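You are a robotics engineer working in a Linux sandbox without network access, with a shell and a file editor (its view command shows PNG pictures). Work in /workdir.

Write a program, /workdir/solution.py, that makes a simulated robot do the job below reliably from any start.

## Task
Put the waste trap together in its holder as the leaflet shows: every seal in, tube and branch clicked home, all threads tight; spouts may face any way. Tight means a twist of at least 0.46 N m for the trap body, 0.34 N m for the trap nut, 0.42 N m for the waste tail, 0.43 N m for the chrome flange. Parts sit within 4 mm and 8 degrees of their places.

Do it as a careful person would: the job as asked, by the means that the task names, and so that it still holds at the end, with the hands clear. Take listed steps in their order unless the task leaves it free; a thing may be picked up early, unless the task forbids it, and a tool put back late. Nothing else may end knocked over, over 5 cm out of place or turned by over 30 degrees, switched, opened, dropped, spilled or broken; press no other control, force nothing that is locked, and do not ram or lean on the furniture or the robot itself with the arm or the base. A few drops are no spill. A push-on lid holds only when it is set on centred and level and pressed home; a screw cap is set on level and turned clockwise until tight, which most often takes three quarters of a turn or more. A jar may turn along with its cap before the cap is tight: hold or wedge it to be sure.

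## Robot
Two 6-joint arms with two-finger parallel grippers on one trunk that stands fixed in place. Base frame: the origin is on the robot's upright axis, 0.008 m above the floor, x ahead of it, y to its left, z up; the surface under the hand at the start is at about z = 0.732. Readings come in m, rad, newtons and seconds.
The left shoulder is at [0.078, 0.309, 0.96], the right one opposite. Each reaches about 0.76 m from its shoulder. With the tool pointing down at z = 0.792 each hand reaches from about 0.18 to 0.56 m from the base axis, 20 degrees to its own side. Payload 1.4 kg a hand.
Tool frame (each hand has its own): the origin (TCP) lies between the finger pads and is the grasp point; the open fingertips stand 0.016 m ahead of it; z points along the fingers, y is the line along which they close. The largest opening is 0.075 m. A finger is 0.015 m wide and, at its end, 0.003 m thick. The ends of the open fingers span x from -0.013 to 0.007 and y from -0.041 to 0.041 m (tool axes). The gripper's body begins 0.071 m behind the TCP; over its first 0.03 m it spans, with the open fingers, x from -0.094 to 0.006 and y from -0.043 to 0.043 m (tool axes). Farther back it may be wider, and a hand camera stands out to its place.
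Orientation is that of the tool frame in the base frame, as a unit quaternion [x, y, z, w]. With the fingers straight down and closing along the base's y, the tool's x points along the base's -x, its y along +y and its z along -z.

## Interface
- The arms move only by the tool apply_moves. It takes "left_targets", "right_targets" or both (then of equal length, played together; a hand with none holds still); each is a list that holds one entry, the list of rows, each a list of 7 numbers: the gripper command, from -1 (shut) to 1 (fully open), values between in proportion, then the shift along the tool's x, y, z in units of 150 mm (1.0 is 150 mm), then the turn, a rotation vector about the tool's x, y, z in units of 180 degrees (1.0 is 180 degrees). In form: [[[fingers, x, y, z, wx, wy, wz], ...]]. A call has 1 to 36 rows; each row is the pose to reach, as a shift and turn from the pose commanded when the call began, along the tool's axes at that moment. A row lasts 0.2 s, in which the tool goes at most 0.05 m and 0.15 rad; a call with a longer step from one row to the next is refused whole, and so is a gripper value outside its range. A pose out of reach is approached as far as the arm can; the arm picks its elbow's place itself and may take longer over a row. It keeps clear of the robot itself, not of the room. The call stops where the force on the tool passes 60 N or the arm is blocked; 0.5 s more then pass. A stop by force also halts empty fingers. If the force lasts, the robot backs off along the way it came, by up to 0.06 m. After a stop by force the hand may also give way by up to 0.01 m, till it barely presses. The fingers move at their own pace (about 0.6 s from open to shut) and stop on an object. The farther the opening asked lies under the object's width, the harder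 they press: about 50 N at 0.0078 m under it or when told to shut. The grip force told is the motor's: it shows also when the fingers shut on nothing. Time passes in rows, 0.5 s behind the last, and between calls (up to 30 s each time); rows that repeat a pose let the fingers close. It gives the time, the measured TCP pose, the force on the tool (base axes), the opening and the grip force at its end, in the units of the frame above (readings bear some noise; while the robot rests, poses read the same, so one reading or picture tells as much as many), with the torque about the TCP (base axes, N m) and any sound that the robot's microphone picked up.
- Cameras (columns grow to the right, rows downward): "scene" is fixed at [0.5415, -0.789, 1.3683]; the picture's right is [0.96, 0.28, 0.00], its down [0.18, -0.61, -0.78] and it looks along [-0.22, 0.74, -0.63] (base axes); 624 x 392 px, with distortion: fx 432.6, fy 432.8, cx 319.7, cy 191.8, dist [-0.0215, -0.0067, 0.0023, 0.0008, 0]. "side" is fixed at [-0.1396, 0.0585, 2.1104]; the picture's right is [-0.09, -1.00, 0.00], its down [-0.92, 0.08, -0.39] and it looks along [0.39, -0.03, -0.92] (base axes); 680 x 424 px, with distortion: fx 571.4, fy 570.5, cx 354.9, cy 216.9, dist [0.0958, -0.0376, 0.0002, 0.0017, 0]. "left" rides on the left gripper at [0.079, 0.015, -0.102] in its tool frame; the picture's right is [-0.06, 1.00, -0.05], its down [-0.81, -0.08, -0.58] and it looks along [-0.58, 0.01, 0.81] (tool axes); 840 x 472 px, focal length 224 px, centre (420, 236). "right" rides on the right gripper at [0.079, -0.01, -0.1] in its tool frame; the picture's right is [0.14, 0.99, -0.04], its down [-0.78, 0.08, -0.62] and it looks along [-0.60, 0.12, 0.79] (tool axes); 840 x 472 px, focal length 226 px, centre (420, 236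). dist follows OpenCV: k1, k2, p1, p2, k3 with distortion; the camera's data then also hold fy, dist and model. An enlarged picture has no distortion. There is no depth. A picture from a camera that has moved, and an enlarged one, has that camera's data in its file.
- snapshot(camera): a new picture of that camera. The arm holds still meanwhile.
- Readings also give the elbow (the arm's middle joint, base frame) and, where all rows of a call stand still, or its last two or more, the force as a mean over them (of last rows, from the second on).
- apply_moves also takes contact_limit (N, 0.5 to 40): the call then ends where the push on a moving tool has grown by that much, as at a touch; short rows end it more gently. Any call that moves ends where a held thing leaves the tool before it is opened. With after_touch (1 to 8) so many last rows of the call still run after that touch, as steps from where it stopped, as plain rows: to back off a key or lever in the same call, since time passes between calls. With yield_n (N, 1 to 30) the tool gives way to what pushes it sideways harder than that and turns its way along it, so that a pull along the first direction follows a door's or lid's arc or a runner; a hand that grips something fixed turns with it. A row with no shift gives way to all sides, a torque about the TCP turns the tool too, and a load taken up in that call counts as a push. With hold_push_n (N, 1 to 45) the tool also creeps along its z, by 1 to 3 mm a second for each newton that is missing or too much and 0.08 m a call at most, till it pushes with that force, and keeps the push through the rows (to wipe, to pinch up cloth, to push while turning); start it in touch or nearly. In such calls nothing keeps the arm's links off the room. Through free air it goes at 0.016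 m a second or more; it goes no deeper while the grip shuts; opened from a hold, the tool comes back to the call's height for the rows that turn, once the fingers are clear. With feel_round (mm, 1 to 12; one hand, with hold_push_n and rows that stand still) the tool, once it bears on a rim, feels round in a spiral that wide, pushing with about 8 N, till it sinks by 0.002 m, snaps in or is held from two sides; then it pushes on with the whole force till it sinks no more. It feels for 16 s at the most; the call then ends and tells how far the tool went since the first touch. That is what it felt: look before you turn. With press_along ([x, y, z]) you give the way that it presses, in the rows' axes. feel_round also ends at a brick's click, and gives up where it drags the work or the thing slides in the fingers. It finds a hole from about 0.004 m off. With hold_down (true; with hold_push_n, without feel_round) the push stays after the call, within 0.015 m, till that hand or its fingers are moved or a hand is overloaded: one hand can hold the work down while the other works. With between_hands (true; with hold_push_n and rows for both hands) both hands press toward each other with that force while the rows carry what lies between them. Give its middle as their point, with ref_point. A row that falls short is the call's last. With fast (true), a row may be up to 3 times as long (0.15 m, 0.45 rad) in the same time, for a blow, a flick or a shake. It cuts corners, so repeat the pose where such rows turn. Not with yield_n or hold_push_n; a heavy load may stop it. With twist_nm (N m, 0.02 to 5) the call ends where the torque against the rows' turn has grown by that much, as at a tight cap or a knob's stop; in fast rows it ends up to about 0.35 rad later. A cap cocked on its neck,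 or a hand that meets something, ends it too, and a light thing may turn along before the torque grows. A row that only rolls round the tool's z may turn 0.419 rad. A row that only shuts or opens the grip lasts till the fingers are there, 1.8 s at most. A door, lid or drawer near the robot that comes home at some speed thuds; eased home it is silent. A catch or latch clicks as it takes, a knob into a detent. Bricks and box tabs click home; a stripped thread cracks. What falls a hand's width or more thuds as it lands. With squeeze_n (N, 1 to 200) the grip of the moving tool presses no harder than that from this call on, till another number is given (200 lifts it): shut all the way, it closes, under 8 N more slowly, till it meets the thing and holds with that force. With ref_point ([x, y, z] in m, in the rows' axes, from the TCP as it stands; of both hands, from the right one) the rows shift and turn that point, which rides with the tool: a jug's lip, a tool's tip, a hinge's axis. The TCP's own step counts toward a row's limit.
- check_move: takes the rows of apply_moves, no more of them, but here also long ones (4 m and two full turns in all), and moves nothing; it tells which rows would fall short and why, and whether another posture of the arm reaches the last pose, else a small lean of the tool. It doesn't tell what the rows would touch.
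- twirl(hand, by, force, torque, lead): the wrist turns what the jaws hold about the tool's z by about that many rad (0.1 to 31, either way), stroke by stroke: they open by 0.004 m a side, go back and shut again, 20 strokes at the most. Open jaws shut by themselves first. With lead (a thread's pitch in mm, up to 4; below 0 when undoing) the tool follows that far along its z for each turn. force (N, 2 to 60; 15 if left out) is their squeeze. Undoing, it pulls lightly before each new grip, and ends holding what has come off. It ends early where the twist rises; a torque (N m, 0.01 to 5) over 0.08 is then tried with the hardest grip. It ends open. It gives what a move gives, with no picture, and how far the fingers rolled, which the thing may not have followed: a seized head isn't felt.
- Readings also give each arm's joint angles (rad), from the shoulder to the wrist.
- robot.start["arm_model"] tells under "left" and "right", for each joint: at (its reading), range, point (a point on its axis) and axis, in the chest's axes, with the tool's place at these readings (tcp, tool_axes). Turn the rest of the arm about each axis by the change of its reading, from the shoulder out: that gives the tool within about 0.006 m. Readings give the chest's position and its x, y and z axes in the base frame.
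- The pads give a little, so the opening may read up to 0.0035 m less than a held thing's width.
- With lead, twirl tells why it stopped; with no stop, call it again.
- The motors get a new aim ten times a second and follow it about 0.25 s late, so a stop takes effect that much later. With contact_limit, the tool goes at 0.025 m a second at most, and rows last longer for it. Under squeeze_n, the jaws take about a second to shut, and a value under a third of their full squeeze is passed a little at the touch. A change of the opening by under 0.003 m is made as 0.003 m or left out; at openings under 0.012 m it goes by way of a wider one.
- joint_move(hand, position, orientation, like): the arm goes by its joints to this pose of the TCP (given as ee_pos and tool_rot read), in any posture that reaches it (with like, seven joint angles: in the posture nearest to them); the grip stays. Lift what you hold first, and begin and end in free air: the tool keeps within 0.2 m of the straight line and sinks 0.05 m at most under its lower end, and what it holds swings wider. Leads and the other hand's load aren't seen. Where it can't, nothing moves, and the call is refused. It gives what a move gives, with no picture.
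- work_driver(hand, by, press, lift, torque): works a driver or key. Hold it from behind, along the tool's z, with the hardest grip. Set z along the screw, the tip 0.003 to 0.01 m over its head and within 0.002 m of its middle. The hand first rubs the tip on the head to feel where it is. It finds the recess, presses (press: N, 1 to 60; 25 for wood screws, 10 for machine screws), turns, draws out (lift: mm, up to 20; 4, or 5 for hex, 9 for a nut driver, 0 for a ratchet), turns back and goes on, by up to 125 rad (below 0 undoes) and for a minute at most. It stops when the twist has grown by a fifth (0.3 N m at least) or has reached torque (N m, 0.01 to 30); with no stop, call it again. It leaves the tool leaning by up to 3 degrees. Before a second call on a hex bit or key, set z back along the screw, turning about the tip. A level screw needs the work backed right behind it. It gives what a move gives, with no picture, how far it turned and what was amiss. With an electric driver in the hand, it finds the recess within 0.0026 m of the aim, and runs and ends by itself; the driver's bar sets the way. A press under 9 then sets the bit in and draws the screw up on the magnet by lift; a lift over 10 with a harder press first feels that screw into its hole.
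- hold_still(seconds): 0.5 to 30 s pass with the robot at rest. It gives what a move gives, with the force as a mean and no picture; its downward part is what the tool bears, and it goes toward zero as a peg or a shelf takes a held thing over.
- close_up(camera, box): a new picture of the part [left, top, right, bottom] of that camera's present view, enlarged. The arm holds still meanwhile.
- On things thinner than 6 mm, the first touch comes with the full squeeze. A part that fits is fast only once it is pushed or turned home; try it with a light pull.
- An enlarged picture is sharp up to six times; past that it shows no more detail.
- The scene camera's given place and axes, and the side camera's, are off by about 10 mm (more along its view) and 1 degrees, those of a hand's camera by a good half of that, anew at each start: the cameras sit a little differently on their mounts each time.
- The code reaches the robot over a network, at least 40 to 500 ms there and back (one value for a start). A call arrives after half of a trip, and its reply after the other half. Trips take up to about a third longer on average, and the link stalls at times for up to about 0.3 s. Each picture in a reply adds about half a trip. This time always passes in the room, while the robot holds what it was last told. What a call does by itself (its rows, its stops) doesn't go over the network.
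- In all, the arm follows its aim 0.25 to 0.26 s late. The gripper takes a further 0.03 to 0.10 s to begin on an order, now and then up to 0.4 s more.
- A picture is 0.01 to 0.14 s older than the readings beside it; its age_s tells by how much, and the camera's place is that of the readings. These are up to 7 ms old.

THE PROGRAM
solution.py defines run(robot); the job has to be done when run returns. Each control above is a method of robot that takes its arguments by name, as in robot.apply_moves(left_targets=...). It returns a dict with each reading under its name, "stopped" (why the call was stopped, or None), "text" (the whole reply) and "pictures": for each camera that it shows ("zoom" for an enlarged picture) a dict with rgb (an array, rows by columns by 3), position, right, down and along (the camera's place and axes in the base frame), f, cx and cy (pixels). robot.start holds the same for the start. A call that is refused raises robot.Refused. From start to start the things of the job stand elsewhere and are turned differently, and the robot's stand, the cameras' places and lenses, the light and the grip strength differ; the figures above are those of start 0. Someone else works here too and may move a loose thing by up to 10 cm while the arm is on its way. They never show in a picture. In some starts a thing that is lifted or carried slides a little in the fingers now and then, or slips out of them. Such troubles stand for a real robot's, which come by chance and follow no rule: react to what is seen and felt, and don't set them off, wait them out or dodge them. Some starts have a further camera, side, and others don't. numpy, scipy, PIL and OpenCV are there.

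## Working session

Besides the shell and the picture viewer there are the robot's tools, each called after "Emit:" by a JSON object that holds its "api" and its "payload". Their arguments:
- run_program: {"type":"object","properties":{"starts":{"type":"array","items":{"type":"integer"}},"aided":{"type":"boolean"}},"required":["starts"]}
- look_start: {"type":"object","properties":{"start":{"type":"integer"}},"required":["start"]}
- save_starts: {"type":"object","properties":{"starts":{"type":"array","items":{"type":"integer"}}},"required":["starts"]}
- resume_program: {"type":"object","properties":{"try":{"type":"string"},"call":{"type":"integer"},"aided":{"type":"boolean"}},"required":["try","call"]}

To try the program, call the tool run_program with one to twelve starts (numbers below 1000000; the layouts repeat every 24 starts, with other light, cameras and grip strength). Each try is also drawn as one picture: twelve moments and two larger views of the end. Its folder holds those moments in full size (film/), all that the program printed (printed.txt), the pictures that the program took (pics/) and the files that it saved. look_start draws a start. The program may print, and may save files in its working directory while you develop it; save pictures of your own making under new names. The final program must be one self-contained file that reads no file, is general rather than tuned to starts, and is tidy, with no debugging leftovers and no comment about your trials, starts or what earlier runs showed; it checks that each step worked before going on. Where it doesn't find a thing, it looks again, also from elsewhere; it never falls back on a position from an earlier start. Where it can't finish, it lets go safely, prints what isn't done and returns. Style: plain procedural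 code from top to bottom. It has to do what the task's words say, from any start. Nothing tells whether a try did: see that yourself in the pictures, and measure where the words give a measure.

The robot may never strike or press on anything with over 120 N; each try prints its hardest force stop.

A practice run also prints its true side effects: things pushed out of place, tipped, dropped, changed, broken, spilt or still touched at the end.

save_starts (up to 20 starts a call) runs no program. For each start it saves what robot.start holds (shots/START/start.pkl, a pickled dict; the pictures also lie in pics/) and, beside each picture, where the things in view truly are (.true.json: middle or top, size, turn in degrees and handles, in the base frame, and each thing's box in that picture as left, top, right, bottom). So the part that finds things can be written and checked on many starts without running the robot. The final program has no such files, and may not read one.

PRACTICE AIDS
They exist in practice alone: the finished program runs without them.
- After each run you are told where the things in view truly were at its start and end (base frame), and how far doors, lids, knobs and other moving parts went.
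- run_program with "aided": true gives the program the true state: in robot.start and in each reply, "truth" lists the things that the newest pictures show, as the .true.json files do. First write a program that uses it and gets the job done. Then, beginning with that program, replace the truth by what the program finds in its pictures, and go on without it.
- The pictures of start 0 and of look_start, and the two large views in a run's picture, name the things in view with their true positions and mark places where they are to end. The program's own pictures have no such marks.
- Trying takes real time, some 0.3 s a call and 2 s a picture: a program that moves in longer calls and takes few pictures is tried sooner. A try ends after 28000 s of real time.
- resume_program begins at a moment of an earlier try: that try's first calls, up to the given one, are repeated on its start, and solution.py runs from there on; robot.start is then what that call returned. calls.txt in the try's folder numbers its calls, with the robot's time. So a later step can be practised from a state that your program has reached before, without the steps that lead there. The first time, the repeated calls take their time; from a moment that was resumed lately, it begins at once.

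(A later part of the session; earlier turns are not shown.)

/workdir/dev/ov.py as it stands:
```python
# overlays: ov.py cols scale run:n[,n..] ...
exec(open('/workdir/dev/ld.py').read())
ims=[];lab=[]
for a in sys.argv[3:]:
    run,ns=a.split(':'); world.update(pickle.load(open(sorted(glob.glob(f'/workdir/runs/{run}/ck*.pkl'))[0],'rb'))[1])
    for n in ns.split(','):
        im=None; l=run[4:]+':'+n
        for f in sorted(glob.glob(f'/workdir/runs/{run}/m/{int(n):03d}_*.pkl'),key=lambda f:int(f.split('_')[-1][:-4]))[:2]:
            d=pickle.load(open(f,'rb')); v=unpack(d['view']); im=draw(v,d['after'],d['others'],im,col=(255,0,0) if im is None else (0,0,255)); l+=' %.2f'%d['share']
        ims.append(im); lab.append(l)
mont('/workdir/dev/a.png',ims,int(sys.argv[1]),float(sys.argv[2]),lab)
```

```bash
cd /workdir && cat src/k_fit.py src/z_main.py
```

```text
# ---------------------------------------------------------------- the growing trap

def stack():
    return [world["parts"][name] for name in world["fitted"]]


def stack_axis():
    return world["parts"]["trap cup"]["axis"]


def rim_for(name):
    """The middle of the rim over or into which a part goes."""
    return top_of(world["parts"][SEATS[name][0]])


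def seated(name, short=0.0):
    """A part as it stands when it is home, or short of that."""
    return solid(name, rim_for(name) + (short - SEATS[name][1] * MM) * stack_axis(), stack_axis())


def upper_stack():
    top = max(box_around(part, 0)[:, 2].max() for part in stack())
    return [part for part in stack() if middle_of(part)[2] > top - 0.085]


def see_stack(view, others=()):
    """Measure where the trap stands for the hand that looks, and how it leans in its holder."""
    upper = upper_stack()
    top, pivot = upper[-1], middle_of(upper[-1])
    righted = [moved(part, 0, 0.5 * np.cross(stack_axis(), UP), pivot) for part in upper]
    found, share = measure(righted, view, others, 12 * MM, 10 * MM, 1 * DEG)
    world["unseen"] = 0 if share > 0.25 else world["unseen"] + 1
    if world["unseen"] > 2:
        raise RuntimeError("the trap does not stand where it did")
    if share > 0.25:
        for part in stack():
            world["parts"][part["name"]] = moved(part, middle_of(found[-1]) - pivot, np.cross(top["axis"], found[-1]["axis"]), pivot)


def look_at_joint(hand, part):
    return look(hand, np.r_[box_around(part, 0.01), box_around(solid("trap cup", rim_for(part["name"]) - 0.055 * UP), 0.01)])


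def off_rim(part):
    """How many millimetres a part's mouth is beside the trap's axis, and how many over its rim."""
    offset = (part["foot"] + MOUTHS.get(part["name"], 0) * part["axis"] - rim_for(part["name"])) / MM
    return np.linalg.norm(np.cross(offset, stack_axis())), offset @ stack_axis()


def askew(part):
    return np.arccos(np.clip(part["axis"] @ stack_axis(), -1, 1))


def is_started(part):
    """Whether a rigid part is past its rim."""
    aside, height = off_rim(part)
    return part["name"] not in RUBBER and aside < 8 and height < -3.5 and askew(part) < 10 * DEG


def see_joint(hand):
    """Measure the held part and the trap in one picture."""
    view = look_at_joint(hand, held_part(hand))
    see_load(hand, view, upper_stack())
    see_stack(view, [held_part(hand)])


def facing_spin(hand):
    """The spin at which the tool points at the trap the way the arm does."""
    return np.arctan2(*(world["parts"]["trap cup"]["foot"] - shoulder(hand))[1::-1])


def spin_of(hand):
    closing = true_pose(hand)[1][:, 1]
    return facing_spin(hand) + (np.arctan2(-closing[0], closing[1]) - facing_spin(hand) + np.pi) % (2 * np.pi) - np.pi


def spin_range(hand, load):
    """The spins between which a hand can turn a part on its seat."""
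    spins = facing_spin(hand) + np.arange(-90, 91, 5) * DEG
    q = joints_holding(hand, load, seated(load["name"], 3 * MM)["foot"], spins)
    free = (joint_room(q) > 0.16) & (q[:, 2] > 0.75) & (clearance(hand, q, FULL_GAP, None, [load["name"], *world["fitted"]]) > 6 * MM)
    runs, count = ndimage.label(free)
    spins = spins[runs == 1 + np.bincount(runs)[1:].argmax()] if count else spins[18:19]
    return spins[0], spins[-1]


def fitting_spin(hand, load):
    """Cost and spin of the best way to hold a part from over the trap down to its seat."""
    name, turns = load["name"], np.arange(-60, 61, 6) * DEG
    feet = np.linspace(seated(name)["foot"], rim_for(name) + 0.04 * UP, 3)[:, None]
    q = joints_holding(hand, load, feet, facing_spin(hand) + turns)
    cost = strain(hand, q, opening_for(name), None, (name, *world["fitted"])).max(0) + 4 * turns ** 2
    return cost.min(), facing_spin(hand) + turns[cost.argmin()]


def plan_fitting(part):
    """The best way to carry a part from where it stands onto the trap: cost beyond that of the best hold, hand and hold."""
    name, options, least = part["name"], [(np.inf, None, None)], 100.0
    for hand in HANDS:
        for load in ways_to_hold(name, LEANS[(LEANS >= 0) & (LEANS <= 60)]) if part["axis"][2] > 0.7 else []:
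            cost = fitting_spin(hand, load)[0] + (load["lean"] / (30 * DEG) - 0.5) ** 2
            if name in CLICKS:
                cost += max(load["lean"] / DEG - 28, 0) / 1.5
            if name in TIGHT and cost < np.inf:
                cost += (50 * DEG / (np.ptp(spin_range(hand, load)) + 0.01)) ** 2
            least = min(least, cost)
            options.append((cost + best_grasp(hand, load, part)[0] if cost < np.inf else cost, hand, load))
    cost, hand, load = min(options, key=lambda option: option[0])
    return cost - least, hand, load


def over_rim(hand, spin, low, offset, height, tilt=0.0):
    """Joint angles that hold the load's mouth over the rim, tilted down to the side low and shifted that way, in mm."""
    load = world[hand]["load"]
    axis = unit(stack_axis() + np.tan(tilt) * low)
    mouth = rim_for(load["name"]) + MM * (offset * low + height * stack_axis())
    return joints_holding(hand, load, mouth - MOUTHS.get(load["name"], 0) * axis, spin, axis)


def line_up(hand, goal, sideways=1.5, upward=3.0):
    """Bring the load to a goal over the trap, looking until the picture agrees."""
    for _ in range(3):
        settle(hand, goal(), 0.8 * sideways, 0.8 * upward)
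        see_joint(hand)
        if is_at(hand, goal(), sideways, upward):
            break


# ---------------------------------------------------------------- setting a part on

def press_down(hand, depth, hardest):
    """Lower the load to a depth (mm) under the rim, twisting a little and pressing harder while it sticks."""
    spin, height, push = spin_of(hand), off_rim(held_part(hand))[1], 0.0
    for step in range(20):
        if height < 1.5 - depth or push > hardest or clicked():
            break
        aim = max(height - 7, -depth - 1)
        go(hand, [over_rim(hand, spin + 3 * DEG * (-1) ** step, UP, 0, (height + aim) / 2), over_rim(hand, spin, UP, 0, aim)], push)
        height = off_rim(held_part(hand))[1]
        log('    press aim %.1f at %.1f aside %.1f push %.1f' % (aim, height, off_rim(held_part(hand))[0], push), r1(reading(hand, 'ft_force')), rel(world[hand]['load']['name']))
        push = max(0.0, push + 0.27 * (height - aim))
    if push > 2:
        go(hand, [over_rim(hand, spin, UP, 0, height)] * 2, [push / 2, 0])


def set_on(hand):
    """Start the held part on its rim: tilted, with one edge first, then drawn home and righted.

    A seal that still hangs on the rim is first pressed over it with the level part.
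    """
    name = world[hand]["load"]["name"]
    spin = fitting_spin(hand, world[hand]["load"])[1]
    side, skirt = -1 if name in GOES_INSIDE else 1, MOUTHS.get(name, 0) / MM
    on_seal = world["fitted"][-1] in RUBBER and name not in GOES_INSIDE

    def at(offset, height, tilt=1.0):
        return over_rim(hand, spin, -heading(spin), side * offset, height, tilt * min(3.7 / BORES[name], 13 * DEG))

    travel(hand, at(0, 30, 0) if on_seal else at(3.5, 28 + skirt), rest=1)
    see_joint(hand)
    if skirt:
        go(hand, [at(3.5, height + skirt) for height in (18, 13, 11, 10)], speed=0.5)
        line_up(hand, lambda: at(3.5, 10 + skirt), 2.5, 5)
    for attempt in range(3 if on_seal else 6):
        if on_seal and attempt == 0:
            go(hand, [at(0, height, 0) for height in (18, 13, 11, 10)], speed=0.5)
            line_up(hand, lambda: at(0, 10, 0), 1.2)
            settle(hand, at(0, 4, 0), 1.0, 2.5, 2)
        else:
            go(hand, [at(3.5, height) for height in (16, 11, 9, 8)], speed=0.5)
            line_up(hand, lambda: at(3.5, 8))
            settle(hand, at(3.5, -0.5), 1.5, 1.3)
            pull = 3 + attempt / 2
            go(hand, [at(1.5, -1.5), at(-1, -2), at(-pull, -2.5), at(-pull, -2.5)])
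            go(hand, [at(-pull, -4 - step / 2, 1 - step / 7) for step in range(8)] + [at(-1, -8, 0), at(0, -9, 0)])
        press_down(hand, 6, 8 if on_seal else 3)
        see_load(hand, look_at_joint(hand, held_part(hand)), upper_stack())
        log('#%d started?' % DBG['n'], attempt, r1(off_rim(held_part(hand))), 'askew %.0f' % (askew(held_part(hand)) / DEG), rel(name), rel(world['fitted'][-1]))
        if is_started(held_part(hand)):
            return
        go(hand, [at(0, 4, 0), at(0, 16, 0)], speed=0.5)
    if on_seal:
        world["missing"].add(world["fitted"][-1])
    rise(hand, 0.02 + skirt * MM)
    raise RuntimeError(f"the {name} would not start on the {SEATS[name][0]}")


def hook_seal(hand):
    """Lower a seal that is held by its wall until its far side is past the rim, while the fingers stay above that."""
    load = world[hand]["load"]
    name, spin = load["name"], fitting_spin(hand, load)[1]
    low, drop = load["side"] * heading(spin + np.pi / 2), max(6, tips_under(load) / MM + 4.5)

    def at(far_side):
        return over_rim(hand, spin, low, 0.3, far_side + drop / 2, drop / (2 * BORES[name]))

    travel(hand, at(24), rest=1)
    see_joint(hand)
    for _ in range(4):
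        go(hand, [at(height) for height in (12, 8, 6, 5)], speed=0.5)
        line_up(hand, lambda: at(3), 1.0, 2.0)
        line_up(hand, lambda: at(-1.8), 1.0, 1.3)
        if is_at(hand, at(-1.8), 1.4, 2.2):
            break


def nudge_seal(hand, seal):
    """Draw a seal that hangs off centre on its rim to the middle, from inside, with shut fingers."""
    rim, (position, axes) = rim_for(seal["name"]), true_pose(hand)
    way = unit((rim - middle_of(seal)) * [1, 1, 0])
    outline = finger_edges(hand, true_joints(hand), 0)[0] - position
    tips = outline[outline[:, 2] < outline[:, 2].min() + max(box_around(seal, 0)[:, 2].max() - rim[2] - 2 * MM, 3 * MM)]
    inside = np.r_[middle_of(seal)[:2] - (tips.max(0) + tips.min(0))[:2] / 2, rim[2] + 1.8 * MM - tips[:, 2].min()]
    stroke = ((BORES[seal["name"]] + 1) * MM - ((inside + tips - rim) @ way).max()) * way

    def at(share, height):
        return joints_for(hand, inside + share * stroke + height * MM * UP, axes)

    go(hand, [at(0, height) for height in (25, 12, 7, 5, 4)], grip=0, speed=0.5)
    for share in (0, 0.5, 1):
        settle(hand, at(share, 0), 1.0, 1.2)
    go(hand, [at(0.5, 1), at(0, 3), at(0, 25)], speed=0.4)
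    go(hand, [joints_for(hand, position, axes)], gap=FULL_GAP, rest=2)


def locate_on_trap(name, view):
    """The likeliest pose of a part between its rim and its seat, and a score for it."""
    guesses = [seated(name, short) for short in np.arange(0, SEATS[name][1] + 4, 6) * MM]
    if name in RINGS:
        for tilt, aside, depth in ((15 * DEG, 0.1, 5), (35 * DEG, 0.3, 7), (83 * DEG, 0.85, 17)):
            hanging = seated(name, (SEATS[name][1] - depth) * MM)
            guesses += [moved(hanging, aside * radius_of(name) * low, tilt * np.cross(UP, low)) for low in heading(np.arange(12) * 30 * DEG)]
        return locate_ring(guesses, view, upper_stack())
    found = [measure([guess], view, upper_stack(), 5 * MM, 3 * MM, 3 * DEG) for guess in guesses]
    return max(((part, share * colour_share(part, view, upper_stack())) for (part,), share in found), key=lambda result: result[1])


def see_on_trap(hand, name):
    """Look for a part on the trap; false if it is not there."""
    view = look_at_joint(hand, seated(name, SEATS[name][1] * MM))
    see_stack(view, [] if name in RINGS else [seated(name)])
    part, score = locate_on_trap(name, view)
    log('#%d on trap' % DBG['n'], name, r1(off_rim(part)), round(askew(part) / DEG), round(float(score), 2), rel(name))
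    world["parts"][name] = part if score > 0.25 else seated(name)
    (world["missing"].discard if score > 0.25 else world["missing"].add)(name)
    return score > 0.25


def sits_well(part):
    """Whether a part is in its place; a ring or the collar need only be on its neck, for the next part takes it along."""
    name, (aside, height) = part["name"], off_rim(part)
    if name in RUBBER:
        return aside < (2.2 + 0.5 * part.get("nudges", 0) if height > -5 else 5) and height < 3 and askew(part) < 25 * DEG
    if name in (*RINGS, "overflow collar"):
        return aside < 5 and height < -5
    return np.linalg.norm(middle_of(part) - middle_of(seated(name))) < 4 * MM and askew(part) < 7 * DEG


def is_on_trap(hand, name):
    """Look for a part on the trap, and centre it there if it is a seal."""
    for nudges in range(5):
        if not see_on_trap(hand, name):
            return False
        part = world["parts"][name] = dict(world["parts"][name], nudges=nudges)
        if name not in RUBBER or sits_well(part) or askew(part) > 55 * DEG or nudges == 4:
            return True
        nudge_seal(hand, part)


# ---------------------------------------------------------------- clicks and threads

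def click_home(hand):
    """Press on the held part, harder and harder, until it clicks.

    A dip tube that does not click is upside down, and is taken out again.
    """
    name, spin, height = world[hand]["load"]["name"], spin_of(hand), off_rim(held_part(hand))[1]
    for push in (5, 11, 17, 23, *range(28, 57, 4)):
        stopped = go(hand, [over_rim(hand, spin, UP, 0, height)] * 2, push)
        log('    click push', push, r1(reading(hand, 'ft_force')), rel(world[hand]['load']['name']))
        if stopped or clicked():
            break
    if stopped:
        renew_command(hand)
    else:
        go(hand, [over_rim(hand, spin, UP, 0, height)] * 4, push * np.array([0.7, 0.4, 0.15, 0]))
    if clicked():
        return
    if name == "dip tube":
        go(hand, [over_rim(hand, spin, UP, 0, out) for out in np.linspace(height, 25, 12)])
        put_down(hand)
        world["parts"][name] = turned_over(world["parts"][name])
    raise RuntimeError(f"the {name} did not click")


def twist_on(hand, centre):
    """The torque with which the hand twists something clockwise about an upright axis."""
    return float((reading(hand, "ft_torque") + np.cross(true_pose(hand)[0] - centre, reading(hand, "ft_force")))[2])


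def screw_home(hand):
    """Turn the held part clockwise, stroke by stroke, until it is tight. Returns how far it was turned."""
    name = world[hand]["load"]["name"]
    hold = as_held(name, world[hand]["load"]["lean"])
    first, last = spin_range(hand, hold)
    wanted, turned = TIGHT[name] + 0.35, 0.0

    def arc(end, step):
        spins = np.linspace(spin_of(hand), end, 2 + int(abs(end - spin_of(hand)) / (step * DEG)))[1:]
        return joints_holding(hand, world[hand]["load"], seated(name, THREAD_LENGTH * max(1 - turned / THREAD_TURN, 0))["foot"], spins)

    def regrip(end):
        world[hand]["load"] = hold
        path = arc(end, 7)
        go(hand, path, grip=opening_for(name))
        settle(hand, path[-1], 2.5, 2.5, 2)

    while turned < 2.5 * THREAD_TURN:
        start, path = spin_of(hand), arc(first, 7 if turned + spin_of(hand) - first < 0.75 * THREAD_TURN else 4.5)
        push = 4 if turned < 1.2 * THREAD_TURN else 9
        stopped = go(hand, [*path, path[-1]], [push] * len(path) + [0], grip=0, twist_nm=0.3)
        turned += max(start - spin_of(hand), 20 * DEG)
        log('  stroke %d..%d turned %d twist %.2f' % (start / DEG, spin_of(hand) / DEG, turned / DEG, twist_on(hand, rim_for(name))), r1(reading(hand, 'ft_force')), r1(reading(hand, 'finger_gap'), 1e3), 'STOP' if stopped else '', rel(name), yaws())
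        if stopped or twist_on(hand, rim_for(name)) > 0.4:
            regrip(min(last, (first + last) / 2 + 20 * DEG))
            command(hand, [], grip=0)
            start, twist = spin_of(hand), 0.0
            for _ in range(12):
                go(hand, arc(spin_of(hand) - 3.5 * DEG, 2), 4, twist)
                twist = max(twist_on(hand, rim_for(name)), 0)
                log('    proof %.1f %.2f' % (spin_of(hand) / DEG, twist), r1(reading(hand, 'ft_force')), rel(name), yaws())
                if twist > wanted or spin_of(hand) < first:
                    break
            go(hand, [*arc(spin_of(hand), 2)] * 2, [2, 0], [twist / 2, 0])
            turned += max(start - spin_of(hand), 0)
            if twist > wanted:
                return turned
        regrip(last)
    command(hand, [], grip=0)
    raise RuntimeError(f"the {name} does not get tight")


# ---------------------------------------------------------------- the job

def attach(hand):
    """Fit the held part to the trap, let go of it and check that it sits in its place."""
    name, world["heard"] = world[hand]["load"]["name"], ""
    if name in RUBBER:
        hook_seal(hand)
    else:
        if not is_started(held_part(hand)):
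            set_on(hand)
        short = THREAD_LENGTH if name in TIGHT else max(tips_under(world[hand]["load"]) + 1.5 * MM, 0)
        press_down(hand, SEATS[name][1] - (MOUTHS.get(name, 0) + short) / MM, 10)
        world["parts"].update({below: seated(below) for below in world["fitted"][1:]})
    if name in CLICKS and not clicked():
        click_home(hand)
    felt_home = name in CLICKS or (name in TIGHT and screw_home(hand) > 0.8 * THREAD_TURN)
    let_go(hand, seated(name))
    if not felt_home and not (is_on_trap(hand, name) and sits_well(world["parts"][name])):
        raise RuntimeError(f"the {name} does not sit in its place")


def free_hands():
    """Let go safely of whatever is held."""
    for hand in (hand for hand in HANDS if world[hand]["load"]):
        if is_started(held_part(hand)):
            let_go(hand, held_part(hand))
        else:
            put_down(hand)


def fit(name):
    """Find, fetch and attach a part, trying again after a mishap."""
    patience, world["missed"] = world["reply"]["time_s"] + 600, []
    for attempt in range(8):
        if world["fitted"][-1] in world["missing"]:
            fit(world["fitted"].pop())
        try:
            free_hands()
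            lost = name in world["missing"] or name not in world["parts"]
            if lost:
                search(name)
            if name == "dip tube" and (lost or attempt == 0):
                orient_tube()
            if name in (*TIGHT, *CLICKS) or not sits_well(world["parts"][name]):
                attach(fetch(name))
            if name not in RUBBER:
                world["parts"][name] = seated(name)
            world["fitted"].append(name)
            return
        except (RuntimeError, world["robot"].Refused) as trouble:
            print(f"Mishap: {trouble}.")
        if world["reply"]["time_s"] > patience:
            break
    raise RuntimeError(f"the {name} could not be fitted")


def run(robot):
    wake(robot)
    try:
        survey()
        for name in SEATS:
            fit(name)
        print("The trap is put together.")
    except (RuntimeError, robot.Refused) as trouble:
        print(f"Stopped: {trouble}. Not done: {', '.join(name for name in SEATS if name not in world['fitted'])}.")
    if "parts" in world:
        free_hands()
        for hand in HANDS:
            park(hand)
```

```bash
cd /workdir && cat dev/dbg.py dev/e12.py dev/e13.py dev/mk.sh dev/lg.sh dev/ed.py dev/raw.py; ls runs | tail -20; df -h /workdir | tail -1
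```

```text
import pickle, time, os
np.set_printoptions(precision=4, suppress=True, linewidth=170)
DBG = dict(n=0, truth={}, log=None, img=0)
def log(*a):
    if DBG['log'] is None: DBG['log'] = open('log.txt', 'w')
    print(*a, file=DBG['log'], flush=True)
def truth_of(reply): return {t['name']: t for t in reply.get('truth', [])}
def r1(v, k=1, d=1): return np.round(np.asarray(v) * k, d).tolist()
def rep(hand, tag=''):
    r = world['reply']; q = read_joints(hand); p = true_pose(hand)[0]
    if 'trap cup' in world.get('parts', {}): p = p - world['parts']['trap cup']['foot']
    log('#%d' % DBG['n'], tag, hand[0], 'p', r1(p, 1e3), 'a-q', r1(world[hand]['aim'] - q, 1 / DEG), 'F', r[hand + '_ft_force'], 'Tz', r[hand + '_ft_torque'][2], 'g', r1(r[hand + '_finger_gap'], 1e3), r[hand + '_gripper_force'], r.get('sound') or r.get('sounds') or '', (r['stopped'] or '')[:90])
def slim(): return {k: v for k, v in world.items() if k not in ('robot', 'reply', 'filled', 'within')}
def pack(v, q=None):
    v = {k: x for k, x in v.items() if k not in ('tensor', 'maps', 'cache', 'match')}
    v['rgb'] = cv2.imencode('.png', v['rgb'])[1] if q is None else cv2.imencode('.jpg', v['rgb'], [cv2.IMWRITE_JPEG_QUALITY, q, cv2.IMWRITE_JPEG_SAMPLING_FACTOR, cv2.IMWRITE_JPEG_SAMPLING_FACTOR_444])[1]
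    return v
def checkpoint(tag):
    pickle.dump((DBG['n'], slim()), open('ck%d.pkl' % DBG['n'], 'wb')); log('CHECKPOINT', DBG['n'], tag)
def restore(robot, path):
    DBG['n'], w = pickle.load(open(path, 'rb')); world.clear(); world.update(w); world.update(robot=robot, reply=robot.start); world.setdefault('missing', set()); world.setdefault('missed', []); world.setdefault('unseen', 0)
_call = call
def call(control, **a):
    DBG['calls'] = DBG.get('calls', 0) + 1; assert DBG['calls'] < DBG.get('max', 400)
    r = _call(control, **a); DBG['n'] += 1; DBG['truth'].update(truth_of(r))
    for l in r.get('text', '').split('\n'):
        if control not in ('close_up', 'snapshot') and l and not l.startswith(('left', 'right', 'chest', 'time_s', 'stops so far')): log('#%d TEXT' % DBG['n'], l[:DBG.get('w', 90)])
    return r
_measure = measure
def measure(parts, view, others=(), *a, **k):
    out, share = _measure(parts, view, others, *a, **k); os.makedirs('m', exist_ok=True); DBG['img'] += 1
    pickle.dump(dict(view=pack(view, 93), before=parts, after=out, others=others, share=share, truth=dict(DBG['truth']), args=(a, k)), open('m/%03d_%d.pkl' % (DBG['n'], DBG['img']), 'wb'))
    if DBG.get('verbose', 1): log('  measure', DBG['n'], parts[-1]['name'], 'moved', r1(middle_of(out[-1]) - middle_of(parts[-1]), 1e3), 'tilt', r1(out[-1]['axis'][:2], 1 / DEG), 'share %.2f' % share)
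    return out, share
def rel(name):
    T = DBG['truth']
    if name not in T or name not in SEATS or 'trap cup' not in T or SEATS[name][0] not in T: return ''
    base = SEATS[name][0]
    return 'T %s t%s ct%s' % (r1(tpos(name)[0] - tpos(base)[0] - height_of(base) / MM * UP, 1, 0), T[name]['tilt'], T[base]['tilt'])
_settle = settle
def settle(hand, q, *a, **k):
    n = DBG['n']; F = turn(-q[0] * UP); e0 = miss(hand, q); r = _settle(hand, q, *a, **k); log('  settle', DBG['n'] - n, r1(F @ e0, -1e3), r1(F @ miss(hand, q), -1e3)); return r
def sounds():
    return [l[:120] for l in world['reply']['text'].split('\n') if not l.startswith(('left', 'right', 'chest', 'time_s', 'stopped'))] or ''
def dbg_look(hand, name, tag):
    rep(hand, tag); part = held_part(hand) if world[hand]['load'] else seated(name); measure([part], look_at_joint(hand, part), upper_stack(), 2 * MM, 2 * MM); log('   ', rel(name), 'cup tilt', DBG['truth']['trap cup']['tilt'])
_see_joint = see_joint
def see_joint(hand):
    _see_joint(hand); n = world[hand]['load']['name']; h = held_part(hand); o = h['foot'] + MOUTHS.get(n, 0) * h['axis'] - rim_for(n)
    log('#%d joint' % DBG['n'], r1(o, 1e3), round(askew(h) / DEG), 'F', r1(reading(hand, 'ft_force'), 1, 0), 'ax', r1(stack_axis()[:2], 1 / DEG), rel(n))
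_locate_ring = locate_ring
def locate_ring(guesses, view, others, *a, **k):
    part = guesses[0]; out, share = _locate_ring(guesses, view, others, *a, **k); os.makedirs('m', exist_ok=True); DBG['img'] += 1
    pickle.dump(dict(view=pack(view, 93), before=[part], after=[out], others=others, share=share, truth=dict(DBG['truth']), ring=rim_for(part['name'])), open('m/%03d_%d.pkl' % (DBG['n'], DBG['img']), 'wb'))
    return out, share
def yaws(): return 'yaws %s' % [DBG['truth'].get(n, {}).get('yaw') for n in ('trap cup', 'hose branch') if n in world['fitted']]
_pick = pick
def pick(hand, load):
    log('#%d PICK' % DBG['n'], load['name'], hand, 'lean %d' % round(load['lean'] / DEG), load['side'], 't %d' % world['reply']['time_s']); _pick(hand, load); l = world[hand]['load']
    log('#%d picked' % DBG['n'], 'gap', r1(reading(hand, 'finger_gap'), 1e3), 'off', r1(middle_of(l) - middle_of(load), 1e3), r1(l['axis'] - load['axis'], 1 / DEG))
def tpos(name):
    T = DBG['truth']; t = T[name]; c = np.array(t['centre'], float)
    if name in SPOUTS: c = c - heading(t['yaw'] * DEG) * (t['size'][0] - t['size'][1]) / 2
    return (c - height_of(name) / 2 * UP - T['trap cup']['centre'] + 0.026 * UP) / MM, t['tilt']
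_print = print
def print(*a, **k):
    if 'file' in k: _print(*a, **k)
    else: log('#%d ERR' % DBG['n'], *a)
_fit = fit
def fit(name):
    try: _fit(name)
    finally: log('RESULT', name, rel(name), 'seat', SEATS[name][1], 't %d' % world['reply']['time_s'], time.strftime('%H:%M:%S'))
    checkpoint(name)
def dbg_joint(hand):
    keep = dict(world['parts']), world[hand]['load']; log('   (dbg)'); see_joint(hand); world['parts'], world[hand]['load'] = keep
def dbg_views(views):
    pickle.dump(([pack(v, 93) for v in views], slim(), dict(DBG['truth'])), open('views%d.pkl' % DBG['n'], 'wb'))
def begin(robot):
    s = int(os.getcwd().split('start')[-1]); wake(robot); DBG['truth'].update(truth_of(robot.start)); f = '/workdir/dev/sv/%d.pkl' % s
    if os.path.exists(f):
        w = pickle.load(open(f, 'rb'))[1]; world.update({k: w[k] for k in ('board', 'parts', 'bars')})
        for h in HANDS: world[h]['fit'] = w[h]['fit']; go(h, [park_joints(h)], gap=.05)
    else:
        survey(); pickle.dump((0, slim()), open('sv.pkl', 'wb'))
    log('BEGIN', time.strftime('%H:%M:%S')); return s
if 'run' in globals():
    _run = run
    def run(robot):
        import traceback
        try: _run(robot)
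        except Exception: log('CRASH', traceback.format_exc()); _print('CRASH')
        log('FINAL', {n.split()[0 if n in RINGS else -1]: rel(n) for n in SEATS if n in world['fitted']})
_survey = survey
def survey():
    s = int(os.getcwd().split('start')[-1]); f = '/workdir/dev/sv/%d.pkl' % s
    DBG.update(max=1300, verbose=0, w=200); DBG['truth'].update(truth_of(world['reply']))
    if os.path.exists(f):
        w = pickle.load(open(f, 'rb'))[1]; world.update({k: w[k] for k in ('board', 'parts', 'bars')})
        for h in HANDS: world[h]['fit'] = w[h]['fit']; go(h, [park_joints(h)], gap=.05)
    else:
        views = _survey(); pickle.dump((0, slim()), open('sv.pkl', 'wb')); dbg_views(views)
        T = DBG['truth']; log('SURVEY', {n: (round(float(np.linalg.norm((middle_of(p) - T[n]['centre'])[:2])) * 1e3), round(float(p['score']), 2)) for n, p in world['parts'].items() if n in T}, 'lacking', [n for n in SECTIONS if n not in world['parts']])
    log('BEGIN', time.strftime('%H:%M:%S')); checkpoint('survey')
START = int(os.getcwd().split('start')[-1]) if 'start' in os.getcwd() else -1
_hook_seal = hook_seal
def hook_seal(hand):
    _hook_seal(hand); load = world[hand]['load']; n = load['name']
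    if (START, n) in [(5, 'black cup seal'), (3, 'red pipe seal'), (3, 'black cup seal'), (5, 'red pipe seal')] and n not in DBG:
        DBG[n] = 1; rise(hand, 0.007); p, A = true_pose(hand); d = A[:, 1] * load['side'] * 5 * MM if START == 5 else np.cross(A[:, 1], UP) * 5 * MM
        settle(hand, joints_for(hand, p + d, A)); settle(hand, joints_for(hand, p + d - 0.005 * UP, A)); log('TEST off-centre')
_orient_tube = orient_tube
def orient_tube():
    _orient_tube()
    if START == 2 and 'flip' not in DBG:
        DBG['flip'] = 1; world['parts']['dip tube'] = turned_over(world['parts']['dip tube']); log('TEST flip')
#!/bin/sh
# usage: mk.sh dev/eN.py  -> solution.py = src + debug hooks + experiment
cd /workdir; cat src/[a-z]_*.py dev/dbg.py "$@" > solution.py; python3 -m py_compile solution.py
#!/bin/sh
# lg.sh run [pattern]
grep -v -e '  settle' -e '(dbg)' -e CHECK -e '^$' -e '^\[.stops' /workdir/runs/$1/log.txt | sed -e 's/\.0\b//g' -e 's/, / /g' -e 's/cup tilt/ct/' -e "s/\['stops so far: [0-9]*'\]//" -e 's/ a-q \[[^]]*\]//' | grep -E "${2:-.}" | cut -c1-${3:-130}
def sub(path, old, new, count=1):
    path = path if '/' in path else '/workdir/src/' + path + '.py'
    s=open(path).read(); assert old in s, (path, old); open(path,'w').write(s.replace(old,new,count))
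def between(path, a, b, new):
    path = path if '/' in path else '/workdir/src/' + path + '.py'
    s=open(path).read(); i=s.index(a); j=s.index(b,i) if b else len(s); open(path,'w').write(s[:i]+new+s[j:])
# raw pictures: raw.py cols scale run:n[,n..] ...
exec(open('/workdir/dev/ld.py').read())
ims=[];lab=[]
for a in sys.argv[3:]:
    run,ns=a.split(':')
    for n in ns.split(','):
        f=sorted(glob.glob(f'/workdir/runs/{run}/m/{int(n):03d}_*.pkl'))[0]
        ims.append(unpack(pickle.load(open(f,'rb'))['view'])['rgb']); lab.append(run+':'+n)
mont('/workdir/dev/a.png',ims,int(sys.argv[1]),float(sys.argv[2]),lab)
031_start0
031_start1
031_start12
031_start13
031_start14
031_start15
031_start16
031_start2
031_start3
031_start5
032_start0
033_start0
033_start1
033_start12
033_start14
033_start17
033_start2
033_start3
033_start5
034_start17
/dev/vda        252G  5.0G   77G   7% /
```

```bash
cd /workdir && sh dev/lg.sh 033_start5 'ERR|RESULT|PICK|picked|CRASH|on trap|started|TEXT|guesses|TEST' 200 | tail -60
```

```text
#271 picked gap 30.8 off [-2.2 -0.6 -0.4] [0.3 1 -0.2]
#285 started? 0 [1.4 -6.6] askew 1 T [0 0 -6] t1 ct0 T [-0 -0 -12] t0 ct0
#295 TEXT heard: snap
RESULT dip tube T [0 0 -27] t0 ct0 seat 26.5 t 439 20:08:57
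#297 PICK red pipe seal left lean 40 1 t 439
#304 picked gap 2 off [-0.8 -0.4 0.6] [1.4 -1.6 -1.1]
TEST off-centre
#334 on trap red pipe seal [4.7 -7.3] 52 0.56 T [-1 7 -7] t52 ct0
#347 on trap red pipe seal [0.7 -31.9] 1 0.01 T [-26 137 -130] t90 ct0
#347 ERR Mishap: the red pipe seal does not sit in its place.
#349 on trap red pipe seal [14.6 -13.3] 83 0.02 T [-26 137 -130] t90 ct0
#352 on trap red pipe seal [14.7 -14.4] 83 0 T [-26 137 -130] t90 ct0
  guesses [([681 192 748] [0 0 1] 0.02) ([696 168 736] [0 0 1] 0.02) ([716 9 736] [0 0 1] 0.01) ([528 122 744] [0 0 1] 0.01)]
  guesses [([606 68 744] [0 0 1] 0.03) ([609 70 740] [0 0 1] 0.02) ([737 -151 736] [0 0 1] 0.01) ([725 -79 736] [0 0 1] 0.01)]
  guesses [([530 225 746] [0 0 1] 0.03) ([599 129 744] [0 0 1] 0.02) ([693 220 738] [0 0 1] 0.02) ([680 271 736] [0 0 1] 0.02)]
  guesses [([339 -19 736] [0 0 1] 0.03) ([340 -19 744] [0 0 1] 0.03) ([361 -193 748] [0 0 1] 0.02) ([355 -177 744] [0 0 1] 0.02)]
  guesses [([552 229 748] [0 0 1] 0.1) ([406 297 748] [0 0 1] 0.1) ([556 231 740] [0 0 1] 0.09) ([556 238 744] [0 0 1] 0.05)]
  guesses [([517 -313 740] [0 0 1] 0.02) ([523 -310 744] [0 0 1] 0.02) ([567 -301 738] [0 0 1] 0.02) ([567 -300 746] [0 0 1] 0.02)]
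  guesses [([509 498 744] [0 0 1] 0.03) ([508 503 740] [0 0 1] 0.03) ([503 308 740] [0 0 1] 0.02) ([613 498 736] [0 0 1] 0.02)]
  guesses [([416 -325 748] [0 0 1] 0.02) ([443 -318 736] [0 0 1] 0.02) ([425 -325 736] [0 0 1] 0.02) ([542 -306 736] [0 0 1] 0.02)]
  guesses [([407 298 748] [0 0 1] 0.11) ([407 297 740] [0 0 1] 0.05) ([555 231 736] [0 0 1] 0.03) ([539 223 744] [0 0 1] 0.02)]
#415 ERR Mishap: the red pipe seal is nowhere to be seen.
  guesses [([482 -312 736] [0 0 1] 0.03) ([413 -327 736] [0 0 1] 0.02) ([543 -306 736] [0 0 1] 0.02) ([383 -348 746] [0 0 1] 0.02)]
  guesses [([517 -310 744] [0 0 1] 0.02) ([567 -303 736] [0 0 1] 0.02) ([568 -298 748] [0 0 1] 0.02) ([523 -312 736] [0 0 1] 0.02)]
  guesses [([340 -21 744] [0 0 1] 0.02) ([354 -133 748] [0 0 1] 0.02) ([355 -175 744] [0 0 1] 0.02) ([370 -187 736] [0 0 1] 0.02)]
  guesses [([608 68 744] [0 0 1] 0.03) ([609 71 740] [0 0 1] 0.02) ([537 71 738] [0 0 1] 0.01) ([738 -155 736] [0 0 1] 0.01)]
  guesses [([406 298 748] [0 0 1] 0.1) ([553 231 746] [0 0 1] 0.1) ([556 238 744] [0 0 1] 0.06) ([552 234 736] [0 0 1] 0.05)]
  guesses [([530 225 748] [0 0 1] 0.03) ([693 208 736] [0 0 1] 0.02) ([503 316 740] [0 0 1] 0.02) ([680 273 736] [0 0 1] 0.02)]
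  guesses [([407 298 748] [0 0 1] 0.1) ([405 294 740] [0 0 1] 0.05) ([555 226 736] [0 0 1] 0.03) ([314 456 738] [0 0 1] 0.03)]
  guesses [([509 498 744] [0 0 1] 0.03) ([508 503 740] [0 0 1] 0.03) ([616 498 736] [0 0 1] 0.02) ([575 500 736] [0 0 1] 0.02)]
#465 ERR Mishap: the red pipe seal is nowhere to be seen.
  guesses [([417 -325 740] [0 0 1] 0.03) ([374 -345 744] [0 0 1] 0.03) ([419 -324 748] [0 0 1] 0.03) ([372 -351 740] [0 0 1] 0.02)]
  guesses [([568 -301 738] [0 0 1] 0.02) ([565 -297 748] [0 0 1] 0.02) ([526 -307 738] [0 0 1] 0.02) ([699 -301 744] [0 0 1] 0.02)]
  guesses [([342 -21 746] [0 0 1] 0.03) ([340 -21 740] [0 0 1] 0.03) ([354 -133 746] [0 0 1] 0.03) ([373 -207 738] [0 0 1] 0.02)]
  guesses [([605 64 746] [0 0 1] 0.03) ([609 71 740] [0 0 1] 0.02) ([737 -149 736] [0 0 1] 0.01) ([723 -77 736] [0 0 1] 0.01)]
  guesses [([553 234 740] [0 0 1] 0.12) ([552 231 746] [0 0 1] 0.12) ([406 297 748] [0 0 1] 0.1) ([556 237 744] [0 0 1] 0.06)]
  guesses [([530 225 748] [0 0 1] 0.02) ([531 117 746] [0 0 1] 0.02) ([504 312 744] [0 0 1] 0.02) ([533 109 740] [0 0 1] 0.02)]
  guesses [([407 298 748] [0 0 1] 0.11) ([405 294 740] [0 0 1] 0.06) ([554 231 736] [0 0 1] 0.02) ([314 454 736] [0 0 1] 0.02)]
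  guesses [([508 504 740] [0 0 1] 0.03) ([508 498 744] [0 0 1] 0.03) ([503 308 740] [0 0 1] 0.02) ([620 497 736] [0 0 1] 0.02)]
#515 ERR Mishap: the red pipe seal is nowhere to be seen.
  guesses [([545 -306 736] [0 0 1] 0.02) ([443 -318 736] [0 0 1] 0.02) ([422 -325 736] [0 0 1] 0.02) ([381 -346 746] [0 0 1] 0.02)]
  guesses [([523 -310 744] [0 0 1] 0.02) ([568 -300 746] [0 0 1] 0.02) ([567 -301 738] [0 0 1] 0.02) ([621 -295 738] [0 0 1] 0.02)]
  guesses [([342 -21 746] [0 0 1] 0.03) ([340 -21 740] [0 0 1] 0.03) ([355 -171 746] [0 0 1] 0.02) ([352 -135 746] [0 0 1] 0.02)]
  guesses [([605 64 746] [0 0 1] 0.03) ([609 71 740] [0 0 1] 0.02) ([726 -79 736] [0 0 1] 0.01) ([738 -155 736] [0 0 1] 0.01)]
  guesses [([406 297 748] [0 0 1] 0.1) ([556 237 744] [0 0 1] 0.05) ([406 301 740] [0 0 1] 0.04) ([565 238 736] [0 0 1] 0.04)]
  guesses [([606 121 738] [0 0 1] 0.02) ([530 226 746] [0 0 1] 0.02) ([530 120 748] [0 0 1] 0.02) ([699 165 736] [0 0 1] 0.02)]
  guesses [([407 298 748] [0 0 1] 0.1) ([407 292 740] [0 0 1] 0.06) ([555 226 736] [0 0 1] 0.03) ([314 456 736] [0 0 1] 0.02)]
  guesses [([509 498 744] [0 0 1] 0.03) ([508 504 740] [0 0 1] 0.03) ([614 497 736] [0 0 1] 0.02) ([503 308 740] [0 0 1] 0.02)]
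#565 ERR Mishap: the red pipe seal is nowhere to be seen.
  guesses [([414 -327 736] [0 0 1] 0.03) ([381 -345 744] [0 0 1] 0.02) ([503 -309 738] [0 0 1] 0.02) ([419 -331 744] [0 0 1] 0.02)]
  guesses [([517 -304 748] [0 0 1] 0.02) ([522 -313 736] [0 0 1] 0.02) ([567 -300 740] [0 0 1] 0.02) ([567 -298 744] [0 0 1] 0.02)]
  guesses [([342 -21 746] [0 0 1] 0.03) ([354 -139 746] [0 0 1] 0.02) ([342 -22 740] [0 0 1] 0.02) ([358 -201 744] [0 0 1] 0.02)]
  guesses [([605 64 746] [0 0 1] 0.03) ([609 71 740] [0 0 1] 0.02) ([738 -157 736] [0 0 1] 0.01) ([725 -73 736] [0 0 1] 0.01)]
  guesses [([406 297 748] [0 0 1] 0.11) ([552 234 736] [0 0 1] 0.06) ([556 237 744] [0 0 1] 0.06) ([406 303 740] [0 0 1] 0.04)]
  guesses [([695 189 736] [0 0 1] 0.02) ([693 211 736] [0 0 1] 0.02) ([531 114 744] [0 0 1] 0.02) ([698 165 736] [0 0 1] 0.02)]
  guesses [([407 298 748] [0 0 1] 0.11) ([407 294 740] [0 0 1] 0.05) ([555 226 736] [0 0 1] 0.03) ([314 454 738] [0 0 1] 0.03)]
  guesses [([508 503 740] [0 0 1] 0.03) ([509 498 744] [0 0 1] 0.03) ([503 308 740] [0 0 1] 0.02) ([578 498 736] [0 0 1] 0.02)]
#615 ERR Mishap: the red pipe seal is nowhere to be seen.
RESULT red pipe seal T [-26 137 -130] t90 ct0 seat 43.5 t 1148 20:21:53
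#615 ERR Stopped: the red pipe seal could not be fitted. Not done: red pipe seal yellow slip ring trap nut hose branch blue washer waste tail overflow collar orange sink seal chrome flange basin stopp
```

```bash
cd /workdir && sh dev/lg.sh 033_start12 '.' 170 | awk '/PICK waste tail/,0' | tail -120
```

```text
#378 PICK waste tail left lean 30 0 t 596
#384 picked gap 38.2 off [-0.3 0.4 0.3] [-0.1 -0.1 0]
#386 joint [-4.9 -2.1 29.2] 9 F [-2 1 -0] ax [0.1 0.5] T [-8 -1 28] t10 ct0
#388 joint [-3.1 1.4 5.8] 10 F [1 0 1] ax [0.1 0.4] T [-7 2 5] t10 ct0
#392 started? 0 [1.3 -5.1] askew 1 T [0 -0 -6] t1 ct1 T [0 -0 -16] t1 ct1
  stroke -18..-83 turned 65 twist 0.01 [-3.6 0.9 -2.1] 38.2  T [0 -0 -6] t0 ct0 yaws [-79 138]
  stroke 46..-83 turned 194 twist 0.03 [-1.6 0.3 -2.7] 37.8  T [-0 -0 -7] t0 ct0 yaws [-80 137]
  stroke 46..-83 turned 324 twist 0.04 [-0.3 -0.6 -0.3] 37.1  T [-0 -0 -8] t1 ct1 yaws [-80 137]
  stroke 46..-83 turned 454 twist 0.04 [0.6 -0.3 1.1] 37.8  T [-0 -0 -9] t1 ct1 yaws [-80 137]
  stroke 46..-83 turned 584 twist 0.04 [0.9 -0.6 -1.7] 37.8  T [-0 -0 -10] t0 ct0 yaws [-80 137]
  stroke 46..-83 turned 713 twist 0.04 [-2.6 0.8 -0.2] 37.1  T [1 -0 -11] t0 ct0 yaws [-80 137]
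  stroke 46..-83 turned 843 twist 0.07 [-3.4 1.2 0] 37.8  T [-0 -0 -11] t1 ct1 yaws [-80 137]
#412 TEXT stopped in row 18 (left hand): the torque grew by the amount asked; the commanded pose is now the measured one
  stroke 46..-20 turned 910 twist 0.02 [1.6 -0.5 2.3] 37.8 STOP T [-1 -0 -12] t0 ct0 yaws [-79 138]
    proof -0.2 0.43 [-1.4 0.7 4] T [1 -0 -12] t0 ct0 yaws [-80 137]
    proof -2 0.74 [1.5 0.3 4.9] T [1 -0 -12] t0 ct0 yaws [-81 136]
    proof -4.7 0.85 [-0.8 -0.3 8.1] T [1 0 -12] t0 ct0 yaws [-81 135]
RESULT waste tail T [-0 -0 -12] t0 ct0 seat 12 t 710 20:22:01
#419 PICK overflow collar right lean 45 0 t 710
#432 picked gap 49 off [-0.5 0 -0.9] [-1.6 -0.7 1.7]
#440 PICK overflow collar left lean 30 0 t 740
#448 picked gap 49.7 off [-0.2 -0.7 0] [1.1 0.2 -0.6]
#450 joint [-6.4 2 24.4] 11 F [-1 0 -1] ax [0.8 0.1] T [-9 3 26] t11 ct0
#453 joint [-2.3 1.9 7.8] 9 F [-1 0 -0] ax [0.7 0.1] T [-4 3 9] t9 ct0
#458 started? 0 [0.9 -7.2] askew 0 T [-0 -0 -7] t0 ct0 T [1 -0 -12] t0 ct0
    press aim -14.2 at -17.8 aside 1.3 push 0 [-1.8 0.3 -1.3] T [-0 1 -17] t1 ct0
    press aim -24 at -23.7 aside 1.4 push 0 [1.3 -1.5 1.4] T [1 -0 -24] t1 ct0
#462 on trap overflow collar [1 -24.5] 0 0.73 T [1 -0 -24] t0 ct0
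RESULT overflow collar T [1 -0 -24] t0 ct0 seat 23 t 771 20:23:54
#462 PICK orange sink seal left lean 30 1 t 771
#472 picked gap 6.5 off [-1.5 -0.6 1] [1.1 -2.9 -0.5]
#473 TEXT stopped in row 4 (left hand): the held thing left the tool; the commanded pose is now the measured one
#474 ERR Mishap: the orange sink seal slipped out of the fingers.
  guesses [([411 305 750] [0 0 1] 0.89) ([414 305 756] [0 0 1] 0.49) ([592 435 760] [0 0 1] 0.05) ([597 447 752] [0 0 1] 0.04)]
#481 PICK orange sink seal left lean 30 1 t 803
#488 picked gap 5 off [-0.5 -0.9 2.1] [0 -0.3 -0]
#490 joint [1.1 -0.5 27.8] 8 F [-2 0 -0] ax [0.6 0.3] T [0 0 28] t8 ct0
#492 joint [-0.6 -0.5 7] 8 F [2 -1 0] ax [0.1 0.6] T [-1 0 6] t8 ct0
#497 joint [-0.1 1.1 4.7] 8 F [-1 -0 -1] ax [0.1 0.6] T [0 2 4] t7 ct0
#502 joint [1 1.4 -1.6] 7 F [-2 1 -1] ax [0.5 0.3] T [1 2 -2] t7 ct0
#507 joint [-0.4 1.1 2.3] 7 F [0 -0 -0] ax [0 0.5] T [-1 2 2] t7 ct0
#509 on trap orange sink seal [1.1 -2.2] 6 0.74 T [-1 1 -2] t6 ct0
RESULT orange sink seal T [-1 1 -2] t6 ct0 seat 3 t 835 20:25:37
#509 PICK chrome flange left lean 40 0 t 835
#517 picked gap 56.5 off [1.3 0.2 -0.8] [-0.1 0.1 0]
#519 joint [-3.6 -1.8 18.2] 12 F [1 -0 -1] ax [1.1 -0] T [-8 -1 18] t11 ct0
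#525 joint [-1.2 -2.3 6] 12 F [1 0 -1] ax [1 -0] T [-5 -1 6] t12 ct0
#529 joint [3.5 -0.7 9.2] 13 F [1 0 -1] ax [1 -0] T [-1 0 9] t13 ct0
#537 started? 0 [3.1 -12] askew 1 T [0 0 -12] t1 ct1 T [-1 1 -2] t4 ct1
  stroke -18..-83 turned 64 twist 0.02 [-2.9 -0.3 -2.6] 55.4  T [0 0 -12] t0 ct0 yaws [-80 136]
  stroke 46..-83 turned 194 twist 0.03 [-0.1 0 0.5] 56.9  T [0 0 -13] t0 ct0 yaws [-80 136]
  stroke 46..-83 turned 325 twist 0.05 [-3.4 -0.2 -5.1] 56.9  T [0 0 -14] t0 ct0 yaws [-80 136]
  stroke 46..-83 turned 454 twist 0.05 [-4 -0.4 -0.9] 55.4  T [0 0 -15] t1 ct1 yaws [-80 136]
  stroke 46..-83 turned 584 twist 0.04 [-2.4 0 0.4] 56.9  T [0 0 -16] t0 ct0 yaws [-80 136]
  stroke 46..-83 turned 714 twist 0.05 [-0.5 -0.2 -0.4] 56.9  T [0 0 -17] t0 ct0 yaws [-80 136]
  stroke 46..-83 turned 844 twist 0.07 [-2.4 -1 -3.4] 55.8  T [0 0 -18] t0 ct0 yaws [-80 136]
#555 TEXT stopped in row 17 (left hand): the torque grew by the amount asked; the commanded pose is now the measured one
  stroke 46..-14 turned 905 twist -0.06 [0.9 0.2 -0.9] 56.9 STOP T [0 0 -18] t1 ct1 yaws [-78 138]
    proof 0.2 0.18 [-0.1 -0.4 3] T [0 0 -18] t0 ct0 yaws [-80 136]
    proof -1.5 0.53 [0.1 -2.5 5.5] T [0 0 -18] t1 ct1 yaws [-80 136]
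    proof -3.2 0.74 [0.2 -1 4.7] T [0 0 -18] t0 ct0 yaws [-81 135]
    proof -6.1 0.92 [1.7 -2.4 4.8] T [1 0 -18] t0 ct0 yaws [-81 135]
RESULT chrome flange T [0 0 -18] t0 ct0 seat 17 t 959 20:32:41
#563 PICK basin stopper left lean 35 0 t 959
#572 picked gap 12.6 off [-0.9 0.4 2.1] [-0.7 -0.2 0.5]
#574 joint [7.1 -2 26.6] 14 F [1 -1 0] ax [0.6 0.3] T [-5 2 27] t13 ct0
#577 joint [2.8 -1.1 9] 14 F [-0 -1 -0] ax [0.6 0.3] T [-8 3 10] t12 ct0
    press aim -7 at -3.8 aside 2.4 push 0 [-1.1 0.2 0.1] T [-5 3 -1] t1 ct0
    press aim -7 at -3.4 aside 2.2 push 0.9 [0.6 -0.6 1.8] T [-4 3 -1] t1 ct0
    press aim -7 at -3.5 aside 2.4 push 1.8 [0.6 0.3 1.2] T [-4 3 -1] t1 ct0
    press aim -7 at -3.6 aside 2.1 push 2.8 [0.3 0.3 5.5] T [-4 3 -1] t1 ct0
#586 started? 0 [2.7 -3] askew 1 T [-4 3 -1] t1 ct0 T [0 0 -18] t0 ct0
#590 joint [3.3 -1.1 7.8] 13 F [1 -0 0] ax [0.4 0.4] T [-8 3 9] t12 ct0
    press aim -7 at -4.5 aside 2.7 push 0 [-0.4 -0.3 0.1] T [-4 2 -1] t1 ct0
    press aim -7 at -5.4 aside 1.9 push 0.7 [-0.4 0 1.9] T [-3 2 -2] t1 ct1
#598 started? 1 [2.1 -4.5] askew 2 T [-3 2 -2] t1 ct1 T [0 1 -18] t1 ct1
    press aim -11 at -4.5 aside 2.2 push 0 [-0.1 -0.8 1.6] T [-3 3 -2] t1 ct0
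    press aim -11 at -8 aside 1.6 push 1.7 [-0.2 -0.6 1.6] T [-1 1 -5] t1 ct1
    press aim -11 at -8.4 aside 1.9 push 2.6 [-0.2 -0.3 2.4] T [-1 1 -5] t2 ct1
    press aim -11 at -8.5 aside 1.9 push 3.3 [0.8 -0.2 3.8] T [-1 1 -5] t1 ct1
#605 on trap basin stopper [0.6 -6.8] 5 0.6 T [0 0 -7] t6 ct0
RESULT basin stopper T [0 0 -7] t6 ct0 seat 10 t 1007 20:35:11
#605 ERR The trap is put together.
FINAL {'black': 'T [0 0 -16] t0 ct0' 'body': 'T [0 -0 -13] t0 ct0' 'tube': 'T [-0 0 -27] t0 ct0' 'red': 'T [0 0 -43] t0 ct0' 'yellow': 'T [-1 1 -38] t0 ct0' 'nut': 'T [0 
```

```bash
cd /workdir && ls runs/033_start12 runs/033_start12/film | head -50; sh dev/lg.sh 033_start14 '.' 170 | awk '/PICK basin/,0' | tail -30; python3 dev/ov.py 3 0.6 033_start12:572,574,577,586,605 033_start14:$(ls runs/033_start14/m | tail -1 | cut -c1-3)
```

```text
runs/033_start12:
calls.txt
ck101.pkl
ck162.pkl
ck198.pkl
ck2.pkl
ck266.pkl
ck27.pkl
ck293.pkl
ck333.pkl
ck361.pkl
ck378.pkl
ck419.pkl
ck462.pkl
ck509.pkl
ck563.pkl
ck605.pkl
film
film.png
log.txt
m
pics
printed.txt
solution.py
views35.pkl
views481.pkl

runs/033_start12/film:
00_0s.png
01_40s.png
02_79s.png
03_117s.png
04_185s.png
05_257s.png
06_317s.png
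07_435s.png
08_611s.png
09_759s.png
10_894s.png
11_1012s.png
#510 PICK basin stopper left lean 45 0 t 858
#520 picked gap 13.4 off [0.4 -0.2 1.5] [0.5 0.4 -0.5]
#529 PICK basin stopper right lean 35 0 t 885
#537 picked gap 13.4 off [-1.7 0.4 2.2] [-0.3 -0.3 0.2]
#539 joint [2.4 -1.5 26.8] 13 F [-1 -1 -1] ax [0.2 -0.3] T [-4 -4 26] t12 ct0
#545 joint [4.3 2.2 6.3] 13 F [1 0 -0] ax [0.1 -0.4] T [-3 -1 6] t12 ct0
#552 started? 0 [3.8 -6.2] askew 1 T [-1 -2 -5] t1 ct0 T [0 0 -18] t0 ct0
    press aim -11 at -6.2 aside 2.8 push 0 [-0.3 -0.3 -0.5] T [-1 0 -5] t1 ct0
    press aim -11 at -6.4 aside 3 push 1.3 [-0.7 0.7 1.6] T [-1 -1 -5] t1 ct0
    press aim -11 at -6.3 aside 3.2 push 2.5 [-0.3 0.1 3.8] T [-1 0 -6] t1 ct0
    press aim -11 at -6.1 aside 3.3 push 3.8 [-0.1 -0.1 4.7] T [-1 -1 -6] t1 ct0
    press aim -11 at -6.2 aside 3.3 push 5.1 [0.5 1.4 5.8] T [0 0 -6] t1 ct0
    press aim -11 at -6.7 aside 4 push 6.4 [-0.8 -0.3 6.4] T [0 0 -6] t1 ct0
    press aim -11 at -6.9 aside 4.4 push 7.6 [0.5 0 7.7] T [0 0 -7] t1 ct0
    press aim -11 at -7.7 aside 4.1 push 8.7 [0.7 0.1 10.8] T [0 0 -7] t1 ct0
    press aim -11 at -8.8 aside 3.7 push 9.6 [0.1 0.2 9] T [0 0 -8] t1 ct0
#564 on trap basin stopper [0 -7.6] 1 0.57 T [0 0 -8] t1 ct0
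RESULT basin stopper T [0 0 -8] t1 ct0 seat 10 t 927 20:31:27
#564 ERR The trap is put together.
FINAL {'black': 'T [0 0 -16] t0 ct0' 'body': 'T [0 0 -13] t0 ct0' 'tube': 'T [-0 -0 -27] t0 ct0' 'red': 'T [0 0 -43] t0 ct0' 'yellow': 'T [0 0 -38] t0 ct0' 'nut': 'T [0 0
```

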